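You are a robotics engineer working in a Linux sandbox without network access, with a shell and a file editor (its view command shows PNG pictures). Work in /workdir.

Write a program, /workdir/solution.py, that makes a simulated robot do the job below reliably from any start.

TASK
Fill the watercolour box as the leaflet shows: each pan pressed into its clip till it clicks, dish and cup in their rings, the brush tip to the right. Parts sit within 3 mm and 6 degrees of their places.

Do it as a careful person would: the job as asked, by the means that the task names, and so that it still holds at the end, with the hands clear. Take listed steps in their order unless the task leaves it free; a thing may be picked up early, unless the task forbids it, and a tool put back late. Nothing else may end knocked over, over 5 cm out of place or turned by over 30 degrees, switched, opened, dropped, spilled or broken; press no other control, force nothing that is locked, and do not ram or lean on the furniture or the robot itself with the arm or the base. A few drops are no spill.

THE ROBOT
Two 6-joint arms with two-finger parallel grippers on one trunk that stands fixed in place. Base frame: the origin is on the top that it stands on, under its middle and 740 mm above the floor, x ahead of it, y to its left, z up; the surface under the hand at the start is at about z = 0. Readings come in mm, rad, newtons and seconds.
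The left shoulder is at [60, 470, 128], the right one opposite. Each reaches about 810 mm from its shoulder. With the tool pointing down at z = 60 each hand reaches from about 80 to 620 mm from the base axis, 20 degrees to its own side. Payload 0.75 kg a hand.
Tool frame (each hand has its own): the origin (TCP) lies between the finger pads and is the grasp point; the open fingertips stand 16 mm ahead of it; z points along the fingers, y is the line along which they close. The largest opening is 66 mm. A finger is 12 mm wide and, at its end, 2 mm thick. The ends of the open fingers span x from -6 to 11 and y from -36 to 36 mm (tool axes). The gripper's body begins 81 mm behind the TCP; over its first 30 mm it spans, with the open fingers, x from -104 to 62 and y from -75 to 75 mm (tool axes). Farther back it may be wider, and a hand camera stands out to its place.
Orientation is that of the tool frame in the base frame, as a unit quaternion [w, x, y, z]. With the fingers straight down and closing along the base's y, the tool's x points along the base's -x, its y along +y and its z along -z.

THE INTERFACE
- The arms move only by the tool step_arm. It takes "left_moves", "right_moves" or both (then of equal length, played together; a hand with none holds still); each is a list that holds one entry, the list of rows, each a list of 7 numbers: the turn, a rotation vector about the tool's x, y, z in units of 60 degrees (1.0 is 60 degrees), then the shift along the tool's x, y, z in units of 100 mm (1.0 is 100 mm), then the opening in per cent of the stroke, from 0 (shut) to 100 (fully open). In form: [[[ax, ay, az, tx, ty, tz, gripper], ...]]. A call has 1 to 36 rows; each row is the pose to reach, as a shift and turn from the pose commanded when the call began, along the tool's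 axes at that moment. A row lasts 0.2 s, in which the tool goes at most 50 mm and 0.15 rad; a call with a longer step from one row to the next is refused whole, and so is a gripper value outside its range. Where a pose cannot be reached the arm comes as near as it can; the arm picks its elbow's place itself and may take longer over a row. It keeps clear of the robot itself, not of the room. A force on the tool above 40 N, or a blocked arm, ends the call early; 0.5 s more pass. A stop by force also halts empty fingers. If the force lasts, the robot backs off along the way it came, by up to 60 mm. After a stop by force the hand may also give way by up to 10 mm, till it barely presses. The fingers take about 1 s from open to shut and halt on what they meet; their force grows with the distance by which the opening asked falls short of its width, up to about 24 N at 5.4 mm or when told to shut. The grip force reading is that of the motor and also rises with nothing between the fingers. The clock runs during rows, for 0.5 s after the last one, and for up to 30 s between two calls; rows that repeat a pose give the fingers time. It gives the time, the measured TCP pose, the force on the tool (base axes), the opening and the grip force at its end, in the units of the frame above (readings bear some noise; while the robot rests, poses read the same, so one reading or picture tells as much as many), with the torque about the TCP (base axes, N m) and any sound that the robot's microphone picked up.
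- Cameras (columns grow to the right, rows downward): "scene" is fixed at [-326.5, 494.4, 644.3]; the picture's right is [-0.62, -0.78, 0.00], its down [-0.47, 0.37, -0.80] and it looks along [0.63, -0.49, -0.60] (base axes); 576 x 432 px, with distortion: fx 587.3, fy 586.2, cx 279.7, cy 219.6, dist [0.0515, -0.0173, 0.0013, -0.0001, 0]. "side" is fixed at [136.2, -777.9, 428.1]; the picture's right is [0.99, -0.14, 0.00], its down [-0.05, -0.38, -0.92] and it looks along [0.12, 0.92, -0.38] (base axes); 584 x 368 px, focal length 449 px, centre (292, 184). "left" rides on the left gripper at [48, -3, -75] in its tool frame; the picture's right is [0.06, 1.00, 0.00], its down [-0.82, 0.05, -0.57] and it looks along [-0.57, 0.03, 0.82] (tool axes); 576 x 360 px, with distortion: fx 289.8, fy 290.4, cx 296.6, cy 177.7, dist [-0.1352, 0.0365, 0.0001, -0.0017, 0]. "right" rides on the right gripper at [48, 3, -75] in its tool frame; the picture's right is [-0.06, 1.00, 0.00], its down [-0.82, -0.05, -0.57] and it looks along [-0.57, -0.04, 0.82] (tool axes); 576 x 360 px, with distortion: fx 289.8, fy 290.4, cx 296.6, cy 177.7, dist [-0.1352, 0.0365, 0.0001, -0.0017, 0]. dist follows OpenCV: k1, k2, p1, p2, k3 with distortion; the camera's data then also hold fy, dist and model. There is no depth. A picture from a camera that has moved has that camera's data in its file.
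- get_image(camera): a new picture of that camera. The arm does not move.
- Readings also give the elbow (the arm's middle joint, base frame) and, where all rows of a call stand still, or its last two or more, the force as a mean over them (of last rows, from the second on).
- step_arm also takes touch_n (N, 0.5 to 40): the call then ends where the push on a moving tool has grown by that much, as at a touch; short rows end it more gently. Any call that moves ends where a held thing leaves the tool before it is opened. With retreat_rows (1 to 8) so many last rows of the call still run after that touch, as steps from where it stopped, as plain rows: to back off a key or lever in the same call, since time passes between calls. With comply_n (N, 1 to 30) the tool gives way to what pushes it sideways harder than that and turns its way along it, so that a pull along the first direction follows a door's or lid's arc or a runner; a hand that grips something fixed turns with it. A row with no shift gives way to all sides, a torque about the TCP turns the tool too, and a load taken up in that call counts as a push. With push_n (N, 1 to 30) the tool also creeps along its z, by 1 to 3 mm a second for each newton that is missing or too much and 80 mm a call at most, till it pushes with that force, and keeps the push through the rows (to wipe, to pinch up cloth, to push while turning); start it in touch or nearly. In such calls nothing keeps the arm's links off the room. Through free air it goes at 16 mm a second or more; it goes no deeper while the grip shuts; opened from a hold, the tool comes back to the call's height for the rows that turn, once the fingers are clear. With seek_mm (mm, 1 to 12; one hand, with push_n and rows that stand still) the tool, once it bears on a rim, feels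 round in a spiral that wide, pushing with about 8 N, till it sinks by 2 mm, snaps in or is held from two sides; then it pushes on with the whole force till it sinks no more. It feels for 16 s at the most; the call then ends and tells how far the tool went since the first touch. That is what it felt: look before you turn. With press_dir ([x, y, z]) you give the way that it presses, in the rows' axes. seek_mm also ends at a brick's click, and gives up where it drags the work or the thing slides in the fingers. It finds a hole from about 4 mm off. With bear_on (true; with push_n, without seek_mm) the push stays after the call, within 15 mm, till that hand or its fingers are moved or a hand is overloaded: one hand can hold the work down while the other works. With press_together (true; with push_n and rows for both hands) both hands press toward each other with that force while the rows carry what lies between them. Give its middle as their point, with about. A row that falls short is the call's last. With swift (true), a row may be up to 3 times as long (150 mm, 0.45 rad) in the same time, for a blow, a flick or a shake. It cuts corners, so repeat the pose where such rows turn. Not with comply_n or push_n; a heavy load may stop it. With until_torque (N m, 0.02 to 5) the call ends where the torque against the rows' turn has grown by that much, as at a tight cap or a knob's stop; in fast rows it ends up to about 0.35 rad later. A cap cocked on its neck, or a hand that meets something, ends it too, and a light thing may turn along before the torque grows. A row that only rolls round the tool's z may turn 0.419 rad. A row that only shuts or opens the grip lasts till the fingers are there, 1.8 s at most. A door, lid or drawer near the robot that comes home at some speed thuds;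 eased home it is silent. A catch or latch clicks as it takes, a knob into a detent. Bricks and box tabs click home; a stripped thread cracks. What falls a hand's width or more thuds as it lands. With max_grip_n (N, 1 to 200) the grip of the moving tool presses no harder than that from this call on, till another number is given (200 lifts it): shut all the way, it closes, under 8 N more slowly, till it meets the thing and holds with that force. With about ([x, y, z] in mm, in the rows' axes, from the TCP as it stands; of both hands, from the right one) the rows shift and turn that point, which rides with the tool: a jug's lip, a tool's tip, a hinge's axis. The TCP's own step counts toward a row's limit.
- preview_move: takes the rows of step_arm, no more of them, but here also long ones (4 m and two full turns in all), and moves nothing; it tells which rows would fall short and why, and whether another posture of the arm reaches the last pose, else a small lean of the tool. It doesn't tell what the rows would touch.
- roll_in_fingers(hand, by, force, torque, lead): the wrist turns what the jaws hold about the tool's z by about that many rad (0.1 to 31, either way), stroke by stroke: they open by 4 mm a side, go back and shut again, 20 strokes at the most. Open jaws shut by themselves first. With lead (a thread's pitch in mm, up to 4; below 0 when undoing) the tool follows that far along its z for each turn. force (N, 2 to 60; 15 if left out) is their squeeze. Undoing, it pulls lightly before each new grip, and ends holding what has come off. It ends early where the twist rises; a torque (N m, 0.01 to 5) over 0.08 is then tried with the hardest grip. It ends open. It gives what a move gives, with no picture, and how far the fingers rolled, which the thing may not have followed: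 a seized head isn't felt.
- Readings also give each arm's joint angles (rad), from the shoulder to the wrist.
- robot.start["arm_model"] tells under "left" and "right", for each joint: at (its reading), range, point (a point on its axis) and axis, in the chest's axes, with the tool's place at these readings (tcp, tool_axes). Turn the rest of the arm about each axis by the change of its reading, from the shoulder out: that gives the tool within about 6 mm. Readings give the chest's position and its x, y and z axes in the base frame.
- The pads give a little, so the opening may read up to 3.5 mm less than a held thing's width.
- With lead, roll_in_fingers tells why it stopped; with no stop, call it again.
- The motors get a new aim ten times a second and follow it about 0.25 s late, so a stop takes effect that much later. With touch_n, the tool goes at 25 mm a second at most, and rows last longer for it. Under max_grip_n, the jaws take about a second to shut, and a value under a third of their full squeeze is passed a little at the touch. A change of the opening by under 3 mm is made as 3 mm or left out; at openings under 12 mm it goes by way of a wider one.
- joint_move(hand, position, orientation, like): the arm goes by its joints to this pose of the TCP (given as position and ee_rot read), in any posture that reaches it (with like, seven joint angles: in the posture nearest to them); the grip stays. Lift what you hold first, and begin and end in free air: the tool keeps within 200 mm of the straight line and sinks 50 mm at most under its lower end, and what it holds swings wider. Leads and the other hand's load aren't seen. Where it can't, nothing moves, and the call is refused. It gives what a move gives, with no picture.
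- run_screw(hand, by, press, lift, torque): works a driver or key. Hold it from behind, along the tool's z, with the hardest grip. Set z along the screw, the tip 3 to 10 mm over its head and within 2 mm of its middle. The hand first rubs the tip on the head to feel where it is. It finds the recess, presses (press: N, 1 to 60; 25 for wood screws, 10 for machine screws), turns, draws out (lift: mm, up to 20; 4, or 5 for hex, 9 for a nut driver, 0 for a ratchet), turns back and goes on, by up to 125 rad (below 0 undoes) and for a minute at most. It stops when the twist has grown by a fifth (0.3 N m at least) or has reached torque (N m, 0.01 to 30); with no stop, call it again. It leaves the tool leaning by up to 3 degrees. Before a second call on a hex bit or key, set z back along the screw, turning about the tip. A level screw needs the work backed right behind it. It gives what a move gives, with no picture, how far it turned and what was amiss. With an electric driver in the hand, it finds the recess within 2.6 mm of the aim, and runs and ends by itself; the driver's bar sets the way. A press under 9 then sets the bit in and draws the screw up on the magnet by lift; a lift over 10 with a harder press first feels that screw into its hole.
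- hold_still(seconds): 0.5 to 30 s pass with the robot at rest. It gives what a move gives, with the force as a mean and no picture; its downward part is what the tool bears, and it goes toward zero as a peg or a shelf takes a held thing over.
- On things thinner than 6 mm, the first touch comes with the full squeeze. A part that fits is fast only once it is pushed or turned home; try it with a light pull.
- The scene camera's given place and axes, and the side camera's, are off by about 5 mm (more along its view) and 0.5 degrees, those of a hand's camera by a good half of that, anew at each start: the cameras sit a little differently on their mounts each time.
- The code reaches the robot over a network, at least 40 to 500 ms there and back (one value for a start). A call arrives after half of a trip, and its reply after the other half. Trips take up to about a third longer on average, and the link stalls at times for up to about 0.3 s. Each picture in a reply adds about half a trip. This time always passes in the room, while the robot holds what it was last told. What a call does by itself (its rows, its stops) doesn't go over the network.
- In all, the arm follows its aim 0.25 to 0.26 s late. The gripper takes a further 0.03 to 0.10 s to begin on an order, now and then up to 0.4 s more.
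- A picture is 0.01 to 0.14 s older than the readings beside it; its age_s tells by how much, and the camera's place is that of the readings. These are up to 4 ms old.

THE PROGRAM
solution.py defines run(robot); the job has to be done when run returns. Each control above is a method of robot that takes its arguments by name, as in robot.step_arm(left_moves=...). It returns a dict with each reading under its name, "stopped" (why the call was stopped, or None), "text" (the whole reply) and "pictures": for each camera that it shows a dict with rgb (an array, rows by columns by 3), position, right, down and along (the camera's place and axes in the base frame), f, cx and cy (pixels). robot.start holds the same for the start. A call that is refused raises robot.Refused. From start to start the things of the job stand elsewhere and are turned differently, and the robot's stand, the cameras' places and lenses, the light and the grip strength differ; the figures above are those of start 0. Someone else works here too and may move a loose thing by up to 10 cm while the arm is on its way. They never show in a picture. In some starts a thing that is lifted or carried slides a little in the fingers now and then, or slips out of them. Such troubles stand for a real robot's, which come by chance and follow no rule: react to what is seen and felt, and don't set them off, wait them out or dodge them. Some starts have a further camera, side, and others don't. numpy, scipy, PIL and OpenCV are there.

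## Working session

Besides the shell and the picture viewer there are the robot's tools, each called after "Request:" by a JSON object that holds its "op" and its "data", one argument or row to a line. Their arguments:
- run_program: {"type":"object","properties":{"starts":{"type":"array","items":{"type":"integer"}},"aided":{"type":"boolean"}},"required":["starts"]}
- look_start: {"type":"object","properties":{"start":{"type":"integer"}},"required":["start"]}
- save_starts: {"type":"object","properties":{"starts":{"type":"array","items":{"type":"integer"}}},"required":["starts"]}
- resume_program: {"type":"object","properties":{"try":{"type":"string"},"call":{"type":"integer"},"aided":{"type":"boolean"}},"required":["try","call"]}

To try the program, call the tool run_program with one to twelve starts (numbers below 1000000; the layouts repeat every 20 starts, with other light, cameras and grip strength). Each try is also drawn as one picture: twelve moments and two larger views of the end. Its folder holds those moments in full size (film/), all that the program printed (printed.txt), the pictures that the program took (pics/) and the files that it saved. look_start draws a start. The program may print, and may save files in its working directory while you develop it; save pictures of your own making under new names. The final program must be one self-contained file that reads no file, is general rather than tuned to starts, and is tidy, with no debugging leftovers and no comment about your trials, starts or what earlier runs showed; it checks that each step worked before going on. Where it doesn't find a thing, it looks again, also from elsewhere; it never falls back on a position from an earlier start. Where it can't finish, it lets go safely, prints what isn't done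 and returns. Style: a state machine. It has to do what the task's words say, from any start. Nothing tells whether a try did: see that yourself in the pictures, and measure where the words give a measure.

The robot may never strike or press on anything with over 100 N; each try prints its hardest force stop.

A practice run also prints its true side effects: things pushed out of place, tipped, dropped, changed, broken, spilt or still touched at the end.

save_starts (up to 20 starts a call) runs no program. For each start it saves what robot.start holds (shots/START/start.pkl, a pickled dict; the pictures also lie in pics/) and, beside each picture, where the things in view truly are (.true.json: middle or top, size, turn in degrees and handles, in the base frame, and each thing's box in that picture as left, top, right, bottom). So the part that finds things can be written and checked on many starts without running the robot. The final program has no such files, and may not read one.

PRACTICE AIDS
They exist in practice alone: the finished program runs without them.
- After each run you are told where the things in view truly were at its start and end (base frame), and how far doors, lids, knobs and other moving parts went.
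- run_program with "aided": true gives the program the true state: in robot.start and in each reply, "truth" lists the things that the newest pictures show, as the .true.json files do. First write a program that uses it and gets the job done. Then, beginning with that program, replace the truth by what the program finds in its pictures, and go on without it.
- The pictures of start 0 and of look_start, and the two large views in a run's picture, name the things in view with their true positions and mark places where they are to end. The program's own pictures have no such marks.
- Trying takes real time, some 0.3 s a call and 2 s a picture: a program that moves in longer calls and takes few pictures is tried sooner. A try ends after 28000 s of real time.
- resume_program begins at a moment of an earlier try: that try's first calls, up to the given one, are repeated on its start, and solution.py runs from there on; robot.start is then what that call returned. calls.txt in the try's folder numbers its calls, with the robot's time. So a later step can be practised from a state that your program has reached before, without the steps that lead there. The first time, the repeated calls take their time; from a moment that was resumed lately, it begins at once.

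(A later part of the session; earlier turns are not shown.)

Request:
{"op": "run_program", "data": {
  "starts": [11,12,16,19,28,35],
  "aided": true
}}

```text
start 11: the program ran to its end; ended at 1359 s after 832 calls; force stops 0; side effects: none; picture: runs/016_start11/film.png
truly, at the start (base frame, mm): porcelain mixing dish middle [360.0, -237.0, 20.0], turned -128.0 degrees; copper water cup middle [411.0, -342.0, 29.0], turned -164.0 degrees; pocket brush middle [226.0, -296.0, 23.0], turned -90.0 degrees; paint pan middle [305.0, 161.0, 18.0], turned -86.0 degrees; paint pan middle [238.0, 228.0, 18.0], turned 79.0 degrees; paint pan middle [408.0, 2.0, 18.0], turned 34.0 degrees; paint pan middle [210.0, 114.0, 18.0], turned -132.0 degrees; paint pan middle [336.0, 256.0, 18.0], turned 42.0 degrees; paint pan middle [455.0, 143.0, 18.0], turned 27.0 degrees; paint pan middle [235.0, 265.0, 18.0], turned -95.0 degrees; paint pan middle [305.0, 213.0, 18.0], turned -93.0 degrees; paint pan middle [235.0, 161.0, 18.0], turned -92.0 degrees; paint pan middle [321.0, 96.0, 18.0], turned 116.0 degrees; enamel paint box middle [295.0, -40.0, 20.0], turned -90.0 degrees; watercolour ware board middle [320.0, -40.0, 12.0], turned -90.0 degrees; watercolour box leaflet middle [590.0, -38.0, 133.0], turned -88.0 degrees
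truly, at the end (base frame, mm): porcelain mixing dish middle [337.0, -113.0, 24.0], turned -124.0 degrees; copper water cup middle [277.0, -114.0, 33.0], turned -66.0 degrees; pocket brush middle [232.0, -126.0, 25.0], turned -90.0 degrees; paint pan middle [337.0, 41.0, 22.0], turned -89.0 degrees; paint pan middle [338.0, 15.0, 22.0], turned 91.0 degrees; paint pan middle [338.0, -11.0, 22.0], turned -90.0 degrees; paint pan middle [338.0, -37.0, 22.0], turned -90.0 degrees; paint pan middle [338.0, -63.0, 22.0], turned 91.0 degrees; paint pan middle [281.0, 41.0, 22.0], turned 90.0 degrees; paint pan middle [282.0, 15.0, 22.0], turned -90.0 degrees; paint pan middle [282.0, -11.0, 22.0], turned -89.0 degrees; paint pan middle [282.0, -37.0, 22.0], turned -90.0 degrees; paint pan middle [282.0, -63.0, 22.0], turned -89.0 degrees; enamel paint box middle [294.0, -41.0, 20.0], turned -89.0 degrees; watercolour ware board middle [320.0, -40.0, 12.0], turned -90.0 degrees
blue: injected slip
green: injected slip
cup: injected slip
cup: it does not go into its place
brush: injected slip
brush: there is no way to grip it where it lies
brush: there is no way to grip it where it lies
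Not done: brush

start 12: the program ran to its end; ended at 1001 s after 495 calls; force stops 0; side effects: none; picture: runs/016_start12/film.png
truly, at the start (base frame, mm): porcelain mixing dish middle [365.0, -151.0, 20.0], turned -176.0 degrees; copper water cup middle [271.0, -328.0, 29.0], turned -5.0 degrees; pocket brush middle [175.0, -247.0, 23.0], turned -90.0 degrees; paint pan middle [255.0, 211.0, 18.0], turned -86.0 degrees; paint pan middle [185.0, 263.0, 18.0], turned -88.0 degrees; paint pan middle [365.0, 46.0, 18.0], turned 48.0 degrees; paint pan middle [185.0, 159.0, 18.0], turned -85.0 degrees; paint pan middle [323.0, 278.0, 18.0], turned 35.0 degrees; paint pan middle [364.0, 181.0, 18.0], turned -10.0 degrees; paint pan middle [185.0, 315.0, 18.0], turned -95.0 degrees; paint pan middle [262.0, 247.0, 18.0], turned -94.0 degrees; paint pan middle [185.0, 211.0, 18.0], turned -92.0 degrees; paint pan middle [255.0, 159.0, 18.0], turned -90.0 degrees; enamel paint box middle [245.0, 10.0, 20.0], turned -90.0 degrees; watercolour ware board middle [270.0, 10.0, 12.0], turned -90.0 degrees; watercolour box leaflet middle [536.0, -20.0, 133.0], turned -89.0 degrees
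truly, at the end (base frame, mm): porcelain mixing dish middle [288.0, -60.0, 24.0], turned -174.0 degrees; copper water cup middle [229.0, -60.0, 36.0], turned -2.0 degrees; pocket brush middle [190.0, 32.0, 27.0], turned -89.0 degrees; paint pan middle [289.0, 95.0, 22.0], turned -90.0 degrees; paint pan middle [289.0, 69.0, 22.0], turned 90.0 degrees; paint pan middle [289.0, 43.0, 22.0], turned 90.0 degrees; paint pan middle [289.0, 17.0, 22.0], turned -90.0 degrees; paint pan middle [290.0, -9.0, 22.0], turned 90.0 degrees; paint pan middle [233.0, 95.0, 22.0], turned -90.0 degrees; paint pan middle [233.0, 69.0, 22.0], turned -90.0 degrees; paint pan middle [233.0, 43.0, 22.0], turned -89.0 degrees; paint pan middle [233.0, 17.0, 22.0], turned -90.0 degrees; paint pan middle [234.0, -9.0, 22.0], turned -90.0 degrees
orange: injected slip
pink: injected slip
violet: injected slip
blue: injected slip
brush: injected slip
The box is filled.

start 16: the program ran to its end; ended at 887 s after 447 calls; force stops 0; side effects: none; picture: runs/016_start16/film.png
truly, at the start (base frame, mm): porcelain mixing dish middle [354.0, -248.0, 20.0], turned 119.0 degrees; copper water cup middle [444.0, -291.0, 29.0], turned -119.0 degrees; pocket brush middle [226.0, -296.0, 23.0], turned -90.0 degrees; paint pan middle [305.0, 161.0, 18.0], turned -86.0 degrees; paint pan middle [190.0, 198.0, 18.0], turned -5.0 degrees; paint pan middle [341.0, 112.0, 18.0], turned 6.0 degrees; paint pan middle [140.0, 73.0, 6.0], turned 40.0 degrees; paint pan middle [348.0, 253.0, 18.0], turned 172.0 degrees; paint pan middle [379.0, 177.0, 18.0], turned -155.0 degrees; paint pan middle [160.0, 248.0, 6.0], turned -130.0 degrees; paint pan middle [256.0, 214.0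, 18.0], turned 35.0 degrees; paint pan middle [184.0, 148.0, 18.0], turned -152.0 degrees; paint pan middle [255.0, 130.0, 18.0], turned 52.0 degrees; enamel paint box middle [295.0, -40.0, 20.0], turned -90.0 degrees; watercolour ware board middle [320.0, -40.0, 12.0], turned -90.0 degrees; watercolour box leaflet middle [606.0, -103.0, 133.0], turned -91.0 degrees
truly, at the end (base frame, mm): porcelain mixing dish middle [337.0, -110.0, 24.0], turned 118.0 degrees; copper water cup middle [277.0, -112.0, 33.0], turned -125.0 degrees; pocket brush middle [237.0, -23.0, 27.0], turned -88.0 degrees; paint pan middle [335.0, 44.0, 22.0], turned -89.0 degrees; paint pan middle [336.0, 18.0, 22.0], turned 91.0 degrees; paint pan middle [336.0, -8.0, 22.0], turned 91.0 degrees; paint pan middle [337.0, -34.0, 22.0], turned 91.0 degrees; paint pan middle [337.0, -60.0, 22.0], turned 91.0 degrees; paint pan middle [279.0, 43.0, 22.0], turned -89.0 degrees; paint pan middle [280.0, 17.0, 22.0], turned -88.0 degrees; paint pan middle [280.0, -9.0, 22.0], turned 91.0 degrees; paint pan middle [281.0, -35.0, 22.0], turned -89.0 degrees; paint pan middle [281.0, -61.0, 22.0], turned 91.0 degrees; enamel paint box middle [293.0, -39.0, 20.0], turned -89.0 degrees; watercolour ware board middle [320.0, -40.0, 12.0], turned -90.0 degrees
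orange: injected slip
blue: injected slip
teal: injected slip
dish: injected slip
The box is filled.

start 19: the program ran to its end; ended at 1632 s after 798 calls; force stops 1, the hardest at 45 N; side effects: none; picture: runs/016_start19/film.png
truly, at the start (base frame, mm): porcelain mixing dish middle [447.0, -248.0, 20.0], turned -82.0 degrees; copper water cup middle [369.0, -348.0, 29.0], turned -74.0 degrees; pocket brush middle [226.0, -296.0, 23.0], turned -90.0 degrees; paint pan middle [305.0, 161.0, 18.0], turned -86.0 degrees; paint pan middle [143.0, 177.0, 6.0], turned -8.0 degrees; paint pan middle [401.0, 108.0, 18.0], turned 140.0 degrees; paint pan middle [155.0, 69.0, 6.0], turned 46.0 degrees; paint pan middle [343.0, 284.0, 18.0], turned -37.0 degrees; paint pan middle [375.0, 161.0, 18.0], turned -91.0 degrees; paint pan middle [228.0, 277.0, 18.0], turned 155.0 degrees; paint pan middle [256.0, 203.0, 18.0], turned -174.0 degrees; paint pan middle [235.0, 136.0, 18.0], turned -23.0 degrees; paint pan middle [305.0, 109.0, 18.0], turned -90.0 degrees; enamel paint box middle [295.0, -40.0, 20.0], turned -90.0 degrees; watercolour ware board middle [320.0, -40.0, 12.0], turned -90.0 degrees; watercolour box leaflet middle [600.0, -27.0, 133.0], turned -87.0 degrees
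truly, at the end (base frame, mm): porcelain mixing dish middle [336.0, -111.0, 24.0], turned -24.0 degrees; copper water cup middle [276.0, -110.0, 33.0], turned -77.0 degrees; pocket brush middle [239.0, -17.0, 27.0], turned -90.0 degrees; paint pan middle [338.0, 45.0, 22.0], turned 91.0 degrees; paint pan middle [338.0, 19.0, 22.0], turned -90.0 degrees; paint pan middle [338.0, -7.0, 22.0], turned -90.0 degrees; paint pan middle [338.0, -33.0, 22.0], turned 90.0 degrees; paint pan middle [338.0, -59.0, 22.0], turned 90.0 degrees; paint pan middle [282.0, 45.0, 22.0], turned -90.0 degrees; paint pan middle [282.0, 19.0, 22.0], turned -90.0 degrees; paint pan middle [282.0, -7.0, 22.0], turned 90.0 degrees; paint pan middle [282.0, -33.0, 22.0], turned -90.0 degrees; paint pan middle [282.0, -59.0, 22.0], turned -89.0 degrees; enamel paint box middle [294.0, -37.0, 20.0], turned -90.0 degrees; watercolour ware board middle [320.0, -40.0, 12.0], turned -90.0 degrees
yellow: injected slip
yellow: the left arm fell short
red: injected slip
pink: injected slip
green: injected slip
brown: injected slip
brown: there is no way to grip it where it lies
dish: injected slip
cup: injected slip
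brush: injected slip
brown: no free way leads there
brown: the left arm was stopped: stopped in row 6 (left hand): the force on the tool passed its limit at 45 N (the readings are from after the stop); the commanded pose is now the measured one
The box is filled.

start 28: the program ran to its end; ended at 1128 s after 560 calls; force stops 0; side effects: none; picture: runs/016_start28/film.png
truly, at the start (base frame, mm): porcelain mixing dish middle [389.0, -210.0, 20.0], turned -114.0 degrees; copper water cup middle [332.0, -411.0, 17.0], turned 143.0 degrees; pocket brush middle [225.0, -297.0, 23.0], turned -90.0 degrees; paint pan middle [284.0, 153.0, 18.0], turned 158.0 degrees; paint pan middle [158.0, 205.0, 6.0], turned 35.0 degrees; paint pan middle [417.0, 77.0, 18.0], turned -35.0 degrees; paint pan middle [158.0, 30.0, 6.0], turned -121.0 degrees; paint pan middle [359.0, 284.0, 18.0], turned 61.0 degrees; paint pan middle [375.0, 161.0, 18.0], turned -91.0 degrees; paint pan middle [153.0, 257.0, 6.0], turned -10.0 degrees; paint pan middle [278.0, 223.0, 18.0], turned -83.0 degrees; paint pan middle [164.0, 149.0, 11.0], turned 111.0 degrees; paint pan middle [305.0, 109.0, 18.0], turned -90.0 degrees; enamel paint box middle [295.0, -40.0, 20.0], turned -90.0 degrees; watercolour ware board middle [320.0, -40.0, 12.0], turned -90.0 degrees; watercolour box leaflet middle [613.0, -43.0, 133.0], turned -92.0 degrees
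truly, at the end (base frame, mm): porcelain mixing dish middle [337.0, -118.0, 24.0], turned -106.0 degrees; copper water cup middle [277.0, -119.0, 33.0], turned -114.0 degrees; pocket brush middle [239.0, -29.0, 27.0], turned -90.0 degrees; paint pan middle [338.0, 36.0, 22.0], turned 90.0 degrees; paint pan middle [339.0, 10.0, 22.0], turned -90.0 degrees; paint pan middle [339.0, -16.0, 22.0], turned 90.0 degrees; paint pan middle [339.0, -42.0, 22.0], turned -89.0 degrees; paint pan middle [339.0, -68.0, 22.0], turned 91.0 degrees; paint pan middle [282.0, 36.0, 22.0], turned -90.0 degrees; paint pan middle [283.0, 10.0, 22.0], turned -91.0 degrees; paint pan middle [283.0, -16.0, 22.0], turned 90.0 degrees; paint pan middle [283.0, -42.0, 22.0], turned 90.0 degrees; paint pan middle [283.0, -68.0, 22.0], turned -90.0 degrees; enamel paint box middle [295.0, -46.0, 20.0], turned -90.0 degrees; watercolour ware board middle [320.0, -40.0, 12.0], turned -90.0 degrees
yellow: injected slip
red: the left arm fell short
red: injected slip
red: the left arm fell short
red: the left arm fell short
red: the left arm fell short
green: the left arm fell short
brown: injected slip
black: injected slip
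dish: injected slip
cup: injected slip
The box is filled.

start 35: the program ran to its end; ended at 1863 s after 787 calls; force stops 0; side effects: none; picture: runs/016_start35/film.png
truly, at the start (base frame, mm): porcelain mixing dish middle [441.0, -184.0, 20.0], turned -117.0 degrees; copper water cup middle [434.0, -328.0, 29.0], turned 111.0 degrees; pocket brush middle [226.0, -296.0, 23.0], turned -90.0 degrees; paint pan middle [287.0, 177.0, 18.0], turned 93.0 degrees; paint pan middle [202.0, 223.0, 18.0], turned 3.0 degrees; paint pan middle [375.0, 109.0, 18.0], turned -95.0 degrees; paint pan middle [235.0, 109.0, 18.0], turned -85.0 degrees; paint pan middle [339.0, 338.0, 10.0], turned 92.0 degrees; paint pan middle [438.0, 168.0, 18.0], turned 18.0 degrees; paint pan middle [225.0, 335.0, 6.0], turned -172.0 degrees; paint pan middle [288.0, 243.0, 18.0], turned 37.0 degrees; paint pan middle [235.0, 161.0, 18.0], turned -92.0 degrees; paint pan middle [305.0, 109.0, 18.0], turned -90.0 degrees; enamel paint box middle [295.0, -40.0, 20.0], turned -90.0 degrees; watercolour ware board middle [320.0, -40.0, 12.0], turned -90.0 degrees; watercolour box leaflet middle [604.0, -21.0, 133.0], turned -89.0 degrees
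truly, at the end (base frame, mm): porcelain mixing dish middle [441.0, -184.0, 20.0], turned -117.0 degrees; copper water cup middle [434.0, -328.0, 29.0], turned 111.0 degrees; pocket brush middle [226.0, -296.0, 23.0], turned -90.0 degrees; paint pan middle [305.0, 168.0, 18.0], turned 122.0 degrees; paint pan middle [224.0, 233.0, 18.0], turned 16.0 degrees; paint pan middle [339.0, -11.0, 22.0], turned -91.0 degrees; paint pan middle [339.0, -37.0, 22.0], turned -91.0 degrees; paint pan middle [337.0, 275.0, 18.0], turned -165.0 degrees; paint pan middle [284.0, 42.0, 22.0], turned 90.0 degrees; paint pan middle [367.0, 215.0, 18.0], turned 105.0 degrees; paint pan middle [288.0, -26.0, 26.0], turned 92.0 degrees; paint pan middle [234.0, 163.0, 18.0], turned -91.0 degrees; paint pan middle [305.0, 109.0, 18.0], turned -90.0 degrees; enamel paint box middle [295.0, -41.0, 20.0], turned -90.0 degrees; watercolour ware board middle [320.0, -40.0, 12.0], turned -90.0 degrees
yellow: the fingers closed wrongly on it
yellow: the fingers closed wrongly on it
yellow: the fingers closed wrongly on it
yellow: the left arm was stopped: stopped in row 2 (left hand): the held thing left the tool; the commanded pose is now the measured one
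yellow: the fingers closed wrongly on it
yellow: the fingers closed wrongly on it
yellow: the left arm was stopped: stopped in row 2 (left hand): the held thing left the tool; the commanded pose is now the measured one
yellow: the fingers closed wrongly on it
yellow: the fingers closed wrongly on it
yellow: the fingers closed wrongly on it
yellow: the fingers closed wrongly on it
yellow: the fingers closed wrongly on it
yellow: the fingers closed wrongly on it
yellow: the fingers closed wrongly on it
yellow: the fingers closed wrongly on it
yellow: the fingers closed wrongly on it
yellow: the fingers closed wrongly on it
yellow: the fingers closed wrongly on it
orange: the fingers closed wrongly on it
orange: the fingers closed wrongly on it
orange: the fingers closed wrongly on it
orange: the fingers closed wrongly on it
orange: injected slip
orange: the fingers closed wrongly on it
teal: there is no way to grip it where it lies
Not done: yellow, orange, violet, teal, green, brown, black, dish, cup, brush
```

```bash
cd /workdir; ls; ls runs | tail -12; wc -l src/*.py dev/*.py; cat build.sh
```

```text
build.sh
dev
pics
runs
shots
solution.py
src
src_old
src_old2
src_old3
src_old4
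start0
tmp
015_start2
015_start3
015_start5
015_start7
015_start8
015_start9
016_start11
016_start12
016_start16
016_start19
016_start28
016_start35
   318 src/a_core.py
   121 src/b_models.py
   308 src/c_arm.py
   366 src/d_things.py
   264 src/e_plan.py
   521 src/f_job.py
    95 dev/boxfit.py
    24 dev/cam.py
    16 dev/drop.py
    27 dev/e1.py
    30 dev/e2.py
    50 dev/e3.py
    44 dev/e4.py
    71 dev/e5.py
    72 dev/e6.py
    14 dev/fake.py
    59 dev/hook.py
    34 dev/kin.py
    36 dev/lib0.py
  2470 total
#!/bin/bash
# build.sh [extra.py|-] [run ncalls]
cd /workdir; X=""; if [ -n "$1" ] && [ "$1" != "-" ]; then X=$1; fi
cat src/a_core.py src/b_models.py src/d_things.py src/c_arm.py src/e_plan.py src/f_job.py $X dev/hook.py > solution.py
if [ -n "$2" ]; then echo "RESUME=('$2',$3)" >> solution.py; fi
python3 -c "import solution"
```

```bash
cd /workdir; cat src/a_core.py src/b_models.py
```

```text
"""Fill the watercolour box: ten pans, the dish, the cup and the brush.

Lengths are in mm, poses are 4 x 4 matrices in the base frame, and a twist is a
shift and a rotation vector. The hand cameras measure each thing against a model
of its edges; the box doubles as the target on which the arms are calibrated.
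"""
import re
from collections import Counter, namedtuple
from contextlib import suppress
from copy import copy
from itertools import product

import cv2
import numpy as np
from scipy.optimize import linear_sum_assignment

X, Y, Z = np.eye(3)
DEG = np.pi / 180


# ---------------------------------------------------------------- geometry

def pose(rotation=np.eye(3), position=(0, 0, 0)):
    T = np.eye(4)
    T[:3, :3], T[:3, 3] = rotation, position
    return T


def shift(x, y, z):
    return pose(position=(x, y, z))


def turn(axis, angle):
    return pose(cv2.Rodrigues(np.asarray(axis, float) * angle)[0])


def twist(x):
    return pose(cv2.Rodrigues(np.array(x[3:6], float))[0], x[:3])


def untwist(T):
    R = T[:3, :3]
    sine = np.array([R[2, 1] - R[1, 2], R[0, 2] - R[2, 0], R[1, 0] - R[0, 1]]) / 2
    angle = np.arctan2(np.linalg.norm(sine), (np.trace(R) - 1) / 2)
    vector = sine / np.sinc(angle / np.pi) if angle < 3 else cv2.Rodrigues(R.copy())[0].ravel()
    return np.r_[T[:3, 3], vector]


def inv(T):
    return pose(T[:3, :3].T, -T[:3, :3].T @ T[:3, 3])


def place(T, points):
    return np.asarray(points, float) @ T[:3, :3].T + T[:3, 3]


def adjoint(T):
    """Takes a twist in the frame T to the frame that T is given in."""
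    R = T[:3, :3]
    return np.block([[R, np.cross(T[:3, 3], R.T).T], [np.zeros((3, 3)), R]])


def unit(v):
    return v / (np.linalg.norm(v, axis=-1, keepdims=True) + 1e-12)


def wrap(angle):
    return (angle + np.pi) % (2 * np.pi) - np.pi


def heading(v):
    return np.arctan2(v[1], v[0])


def between(a, b):
    return np.arccos(np.clip(unit(a) @ unit(b), -1, 1))


def nearest_rotation(M):
    u, _, vt = np.linalg.svd(M)
    return u @ np.diag([1, 1, np.linalg.det(u @ vt)]) @ vt


def from_quaternion(q):
    v = np.array(q[1:], float)
    return turn(unit(v), 2 * np.arctan2(np.linalg.norm(v), q[0]))[:3, :3]


def to_quaternion(T):
    vector = untwist(T)[3:]
    half = np.linalg.norm(vector) / 2
    return [float(np.cos(half)), *map(float, unit(vector) * np.sin(half))]


def downward(position, yaw=0.0, lean=0.0):
    """The tool pointing down; its camera looks along yaw, and lean swings the tip that way."""
    return shift(*position) @ turn(Z, yaw) @ turn(Y, np.pi - lean)


def spread(mm, degrees):
    """The covariance of a twist from its standard deviations."""
    return np.diag(np.r_[np.ones(3) * mm, np.ones(3) * degrees * DEG] ** 2)


def turned(cov, T):
    """A twist's covariance in the axes of the frame T."""
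    axes = adjoint(pose(T[:3, :3]))
    return axes.T @ cov @ axes


def grid(*axes):
    return np.array(list(product(*axes)), float)


def around(reach, step):
    return np.arange(-reach, reach + step / 2, step)


# ---------------------------------------------------------------- pictures

def camera_pose(picture):
    axes = np.array([picture['right'], picture['down'], picture['along']], float).T
    return pose(nearest_rotation(axes), picture['position'])


class View:
    """A picture with the pose of its camera and a mask of what must not be used in it."""

    def __init__(self, picture, T):
        self.T = T
        self.rgb = cv2.GaussianBlur(np.asarray(picture['rgb'], np.float32), (0, 0), 0.6)
        self.focal = np.array([picture['f'], picture.get('fy', picture['f'])])
        self.centre = np.array([picture['cx'], picture['cy']])
        self.dist = np.array(picture.get('dist', np.zeros(5)), float)
        self.mask = np.zeros(self.rgb.shape[:2], np.uint8)
        self.white = max(np.percentile(self.rgb[:170].mean(2), 98), 60.0)

    @property
    def eye(self):
        return self.T[:3, 3]

    def project(self, points):
        """Pixels of points; those far outside the field of view stay outside the picture."""
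        c = (np.asarray(points, float) - self.eye) @ self.T[:3, :3]
        depth = np.maximum(c[..., 2], np.hypot(c[..., 0], c[..., 1]) / 2.2 + 1e-9)
        x, y = c[..., 0] / depth, c[..., 1] / depth
        k1, k2, p1, p2, k3 = self.dist
        r2 = x * x + y * y
        gain = 1 + r2 * (k1 + r2 * (k2 + r2 * k3))
        u = x * gain + 2 * p1 * x * y + p2 * (r2 + 2 * x * x)
        v = y * gain + 2 * p2 * x * y + p1 * (r2 + 2 * y * y)
        return np.stack([u, v], -1) * self.focal + self.centre

    def flat(self, pixels):
        """Pixels as x / z and y / z in the camera's frame."""
        seen = ((np.asarray(pixels, float) - self.centre) / self.focal).reshape(-1, 1, 2)
        return cv2.undistortPointsIter(seen, np.eye(3), self.dist, None, None, (3, 30, 1e-8))[:, 0]

    def rays(self, pixels):
        flat = self.flat(pixels)
        return unit(np.c_[flat, np.ones(len(flat))]) @ self.T[:3, :3].T

    def on_level(self, pixels, z):
        rays = self.rays(pixels)
        return self.eye + rays * ((z - self.eye[2]) / np.minimum(rays[:, 2], -0.05))[:, None]

    def sample(self, pixels, image=None, method=cv2.INTER_LINEAR):
        """Values at a table (rows, columns, 2) of pixels."""
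        return cv2.remap(self.rgb if image is None else image, pixels.astype(np.float32), None,
                         method, borderMode=cv2.BORDER_REPLICATE)

    def usable(self, pixels, mask=None):
        mask = self.mask if mask is None else mask
        last = np.array(mask.shape[::-1]) - 3
        inner = np.clip(pixels, 2, last)
        index = np.rint(inner).astype(int)
        return (inner == pixels).all(-1) & (mask[index[..., 1], index[..., 0]] == 0)

    def covering(self, bodies, margin=3):
        """The view's mask with the outlines of convex bodies added."""
        mask = self.mask.copy()
        for points in bodies:
            if ((points - self.eye) @ self.T[:3, 2]).min() > 1:
                hull = cv2.convexHull(np.rint(self.project(points)).astype(np.int32))
                cv2.fillConvexPoly(mask, hull, 1)
                cv2.polylines(mask, [hull], True, 1, 2 * margin)
        return mask

    def stained(self, points):
        """The view in black where it has the colour that most of these points have, else in white."""
        pixels = self.project(points)
        pixels = pixels[self.usable(pixels)]
        if len(pixels) < 30:
            return None
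        off = np.log((self.rgb + 10) / (np.median(self.sample(pixels[None])[0], axis=0) + 10))
        shade = off.mean(2, keepdims=True)
        tint = np.linalg.norm(off - shade, axis=2, keepdims=True)
        view = copy(self)
        view.rgb, view.white = np.minimum(1, np.hypot(shade / 0.8, tint / 0.2)), 2.0
        return view


# ---------------------------------------------------------------- fitting edges

# Points on the edges of a model, the way that each edge runs, the way across it, and
# which side is the brighter: +1 the one that 'across' points to, -1 the other, 0 unknown.
Edges = namedtuple('Edges', 'points along across bright')
# A fitted pose, the covariance of its twist, the share of the edges in view that lie
# where they should, and the number of those.
Fit = namedtuple('Fit', 'T cov score count')


def line(a, b, across, bright, pitch=2.0):
    a, b = np.asarray(a, float), np.asarray(b, float)
    count = max(2, int(np.linalg.norm(b - a) / pitch) + 1)
    ones = np.ones((count, 1))
    return Edges(np.linspace(a, b, count), ones * unit(b - a), ones * across, ones[:, 0] * bright)


def circle(centre, radius, bright, count=48):
    angles = np.arange(count) * 2 * np.pi / count
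    out = np.c_[np.cos(angles), np.sin(angles), np.zeros(count)]
    return Edges(np.asarray(centre) + radius * out, np.cross(Z, out), out, np.full(count, float(bright)))


def join(parts):
    return Edges(*map(np.concatenate, zip(*parts)))


def only(edges, keep):
    return Edges(*(field[keep] for field in edges))


def drawn(view, model, T, mask):
    """The model's edges in view, their pixels, and the pixel normals toward the bright side."""
    edges = model(place(inv(T), view.eye))
    pixels = view.project(place(T, edges.points))
    keep = view.usable(pixels, mask)
    edges, pixels = only(edges, keep), pixels[keep]
    along = unit(view.project(place(T, edges.points + 0.3 * edges.along)) - pixels)
    normals = along[:, ::-1] * [1, -1]
    across = view.project(place(T, edges.points + 0.3 * edges.across)) - pixels
    side = np.where((across * normals).sum(1) < 0, -1, 1) * np.where(edges.bright < 0, -1, 1)
    return edges, pixels, normals * side[:, None]


def find_edges(view, edges, pixels, normals, reach, mask):
    """Along each normal: the offset of the likeliest edge, its weight and its sense."""
    steps = np.arange(-reach - 1, reach + 1.01, 0.5)
    spots = pixels[:, None] + steps[:, None] * normals[:, None]
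    profile = view.sample(spots, method=cv2.INTER_CUBIC)
    slope = profile[:, 2:] - profile[:, :-2]
    pale = profile.min(2)
    sense = np.where(pale[:, 2:] < pale[:, :-2], -1.0, 1.0)
    strength = np.sqrt((slope ** 2).mean(2)) / view.white
    strength *= np.where(edges.bright[:, None] == 0, 1, sense)
    before, middle, after = strength[:, :-2], strength[:, 1:-1], strength[:, 2:]
    steps = steps[2:-2]
    merit = middle / (abs(middle) + 0.06) * np.exp(-0.5 * (steps / reach) ** 2)
    merit *= (middle >= before) & (middle > after) & (middle > 0.014)
    merit *= view.usable(spots[:, 2:-2], mask)
    best = np.arange(len(pixels)), merit.argmax(1)
    bend = np.minimum(before[best] - 2 * middle[best] + after[best], -1e-9)
    offset = steps[best[1]] + np.clip(0.25 * (before[best] - after[best]) / bend, -0.5, 0.5)
    weight = (merit[best] > 0) * middle[best] / (abs(middle[best]) + 0.04)
    return offset, weight, sense[:, 1:-1][best]


def fit(view, model, prior, cov, reaches=(6, 4, 3, 2, 2), mask=None, start=None):
    """Fits a model's pose to the picture, with a Gaussian prior on its twist.

    Blur and glare move each edge toward its dark side; that is fitted along with the pose.
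    """
    known = np.zeros((7, 7))
    known[:6, :6], known[6, 6] = np.linalg.inv(cov), 4.0
    state = np.r_[np.zeros(6) if start is None else untwist(inv(prior) @ start), 0.0]
    nudges = np.r_[np.full(3, 0.05), np.full(3, 0.001)]
    for reach in reaches:
        T = prior @ twist(state)
        edges, pixels, normals = drawn(view, model, T, mask)
        if len(pixels) < 12:
            return Fit(prior, cov, 0.0, 0)
        offset, weight, sense = find_edges(view, edges, pixels, normals, reach, mask)
        nudged = [prior @ twist(state[:6] + d) for d in np.diag(nudges)]
        J = np.array([((view.project(place(N, edges.points)) - pixels) * normals).sum(1)
                      for N in nudged]).T / nudges
        J = np.c_[J, -sense]
        offset += sense * state[6]
        step = np.zeros(7)
        for scale in (reach, reach / 2, reach / 4, reach / 4):
            weighted = J.T * (weight / (1 + ((offset - J @ step) / scale) ** 2))
            information = weighted @ J + known
            step = np.linalg.solve(information, weighted @ offset - known @ state)
        state += step
    good = (weight > 0) & (abs(offset - J @ step) < 0.8)
    return Fit(prior @ twist(state), np.linalg.inv(information)[:6, :6], good.mean(), int(good.sum()))


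def contrasts(view, model, T, twists, blur, mask=None):
    """For each of the poses T @ twist, how much contrast the model's edges meet there."""
    edges, _, normals = drawn(view, model, T, mask)
    if len(normals) < 12:
        return np.zeros(len(twists))
    every = slice(None, None, len(normals) // 300 + 1)
    edges, normals = only(edges, every), normals[every]
    grey = cv2.GaussianBlur(view.rgb.min(2), (0, 0), blur) * (blur / view.white)
    slopes = np.dstack(np.gradient(grey)[::-1])
    poses = np.array([T @ twist(x) for x in twists])
    pixels = view.project(edges.points @ poses[:, :3, :3].transpose(0, 2, 1) + poses[:, None, :3, 3])
    contrast = (view.sample(pixels, slopes) * normals).sum(2)
    contrast = np.where(edges.bright == 0, abs(contrast), contrast)
    return (np.tanh(contrast / 0.08) * view.usable(pixels, mask)).sum(1)


def sweep(views, model, T, twists, blur=1.5, mask=None):
    """Of the poses T @ twist, the one whose edges meet the most contrast in all views."""
    total = sum(contrasts(view, model, T, twists, blur, mask) for view in views)
    return T @ twist(twists[total.argmax()]) if total.any() else T


# ---------------------------------------------------------------- the gripper

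# 'The tip' is the frame with the tool's axes midway between the ends of the fingers.
TIP = shift(3, 0, 16)
FULL_OPENING = 66.0


def finger_edges(opening):
    parts = []
    for side in (1, -1):
        y = side * opening / 2
        parts += [line((5.4, y + side * 2.8, -2), (13.1, y + side * 19, -40), X, 1, 1.5),
                  line((3.5, y, 0), (-3.5, y, 0), -side * Y, 1, 0.7),
                  line((-5.7, y + side * 0.2, -2), (-18.9, y + side * 3.8, -40), -side * Y, 1, 1.5)]
    return join(parts)


def finger_bodies(opening, length):
    """The corners of both fingers, from their ends to that far back."""
    corners = [(5, 0, 0), (5, 2, 0), (-5, 0, 0), (-5, 2, 0)]
    corners += [(x, y, -length) for x in (5 + 0.2 * length, -5 - 0.35 * length)
                for y in (0.05 * length, 2 + 0.43 * length)]
    return [(np.array(corners) + [0, opening / 2, 0]) * [1, side, 1] for side in (1, -1)]


def gripper_shadow(opening):
    """The convex parts of the gripper that its own camera sees."""
    rack = grid((-20, 30), (opening / 2 + 4, opening / 2 + 60), (-70, -66))
    rack[rack[:, 0] < 0, 2] += 30
    return finger_bodies(opening, 70) + [rack, rack * [1, -1, 1]]


# ---------------------------------------------------------------- the box

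# The box's frame lies on the table under its middle; the rings are toward -y, on the right.
BOARD_TOP, FLOOR, RAIL, RIM = 12.0, 16.1, 19.9, 20.7
BOX_HALF = np.array([78.0, 108.0])
ROWS, COLUMNS = (44.0, -12.0), (82.0, 56.0, 30.0, 4.0, -22.0)
DISH_RING, CUP_RING = (42.1, -72.6), (-18.0, -72.6)
HOLDERS = ((-55.5, 0.0), (-55.5, 60.0))


def box_walls():
    """The top edges of the box's walls, and the height of the foot of those that show there."""
    walls = []
    for inset, facing, foot in ((0, 1, np.nan), (3, -1, FLOOR)):
        x, y = BOX_HALF - inset
        for s in (1, -1):
            walls += [(line((s * x, -100, RIM), (s * x, 100, RIM), s * facing * X, 1, 2.5), foot),
                      (line((-70, s * y, RIM), (70, s * y, RIM), s * facing * Y, 1, 2.5), foot)]
    plain = []
    for x, s in product(ROWS, (1, -1)):
        plain.append(line((x + s * 18.6, -34, RAIL), (x + s * 18.6, 94, RAIL), s * X, 1, 3))
        for y in COLUMNS:
            plain.append(line((x + s * 15.6, y - 6, RAIL), (x + s * 15.6, y + 6, RAIL), -s * X, 1, 3))
        for y in 95 - 26 * np.arange(6) + s * 2.85:
            plain.append(line((x - 11, y, RAIL - 0.2), (x + 11, y, RAIL - 0.2), s * Y, 1, 2))
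    for centre, radius in ((DISH_RING, 25.9), (CUP_RING, 17.9)):
        inner = circle((*centre, RIM + 0.2), radius, 1, 40)
        plain += [inner._replace(across=-inner.across), circle((*centre, RIM + 0.2), radius + 1.8, 1, 40)]
    walls += [(edges, np.nan) for edges in plain]
    return join(e for e, _ in walls), np.concatenate([np.full(len(e.points), z) for e, z in walls])


BOX_WALLS, BOX_FEET = box_walls()


def box_edges(eye):
    """A wall turned away shows its top edge; the black rim, seen from inside, its foot."""
    facing = ((eye - BOX_WALLS.points) * BOX_WALLS.across).sum(1) > 0
    points = BOX_WALLS.points.copy()
    points[facing, 2] = BOX_FEET[facing]
    return only(BOX_WALLS._replace(points=points), ~np.isnan(points[:, 2]))


def rim_edges(eye):
    edges = box_edges(eye)
    return only(edges, (abs(edges.points[:, :2]) > BOX_HALF - 3.5).any(1) & (
        (edges.points * edges.across).sum(1) < 0))


def box_guesses(view, near, count=3):
    """Where, seen from above, a bright field of the box's size has a dark border."""
    pitch, half = 3.0, 110
    steps = np.arange(-half, half + 1) * pitch
    plan = grid(steps, steps, [RAIL]).reshape(len(steps), len(steps), 3)
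    inward = (BOX_HALF - 3 - abs(plan[half - 45:half + 46, half - 45:half + 46, :2])).min(2)
    template = ((inward > 1) & (inward < 13)) * 1.0 - ((inward < -1) & (inward > -13))
    template = (template - template[template != 0].mean() * abs(template)).astype(np.float32)
    found = []
    for yaw in np.arange(-40, 41, 4) * DEG:
        frame = shift(*near[:2], 0) @ turn(Z, yaw)
        pixels = view.project(place(frame, plan))
        bright = np.tanh((view.sample(pixels).min(2) / view.white - 0.55) / 0.12)
        match = cv2.filter2D((bright * view.usable(pixels)).astype(np.float32), -1, template,
                             borderType=cv2.BORDER_CONSTANT)
        i, j = np.unravel_index(match.argmax(), match.shape)
        found.append((match.max(), frame @ shift(steps[i], steps[j], 0)))
    return [T for _, T in sorted(found, key=lambda item: -item[0])[:count]]


# ---------------------------------------------------------------- the board and the leaflet

BOARD_HALF = np.array([140.0, 350.0])
# The leaflet's frame is at the middle of its foot; it leans back, toward +x.
LEAFLET_HALF, LEAFLET_LEAN = np.array([210.0, 152.0]), 29.5 * DEG


def board_edges(eye):
    x, y = BOARD_HALF
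    return join(edges for s in (1, -1) for edges in (
        line((s * x, -y, BOARD_TOP), (s * x, y, BOARD_TOP), s * X, 1, 6),
        line((-x, s * y, BOARD_TOP), (x, s * y, BOARD_TOP), s * Y, 1, 6)))


def leaflet_edges(eye):
    foot, slope = LEAFLET_HALF[0] * Y, turn(Y, LEAFLET_LEAN)[:3, 2]
    sides = [line(s * foot, s * foot + 150 * slope, -s * Y, 1, 4) for s in (1, -1)]
    return join(sides + [line(-foot, foot, X, 1, 4)])
```

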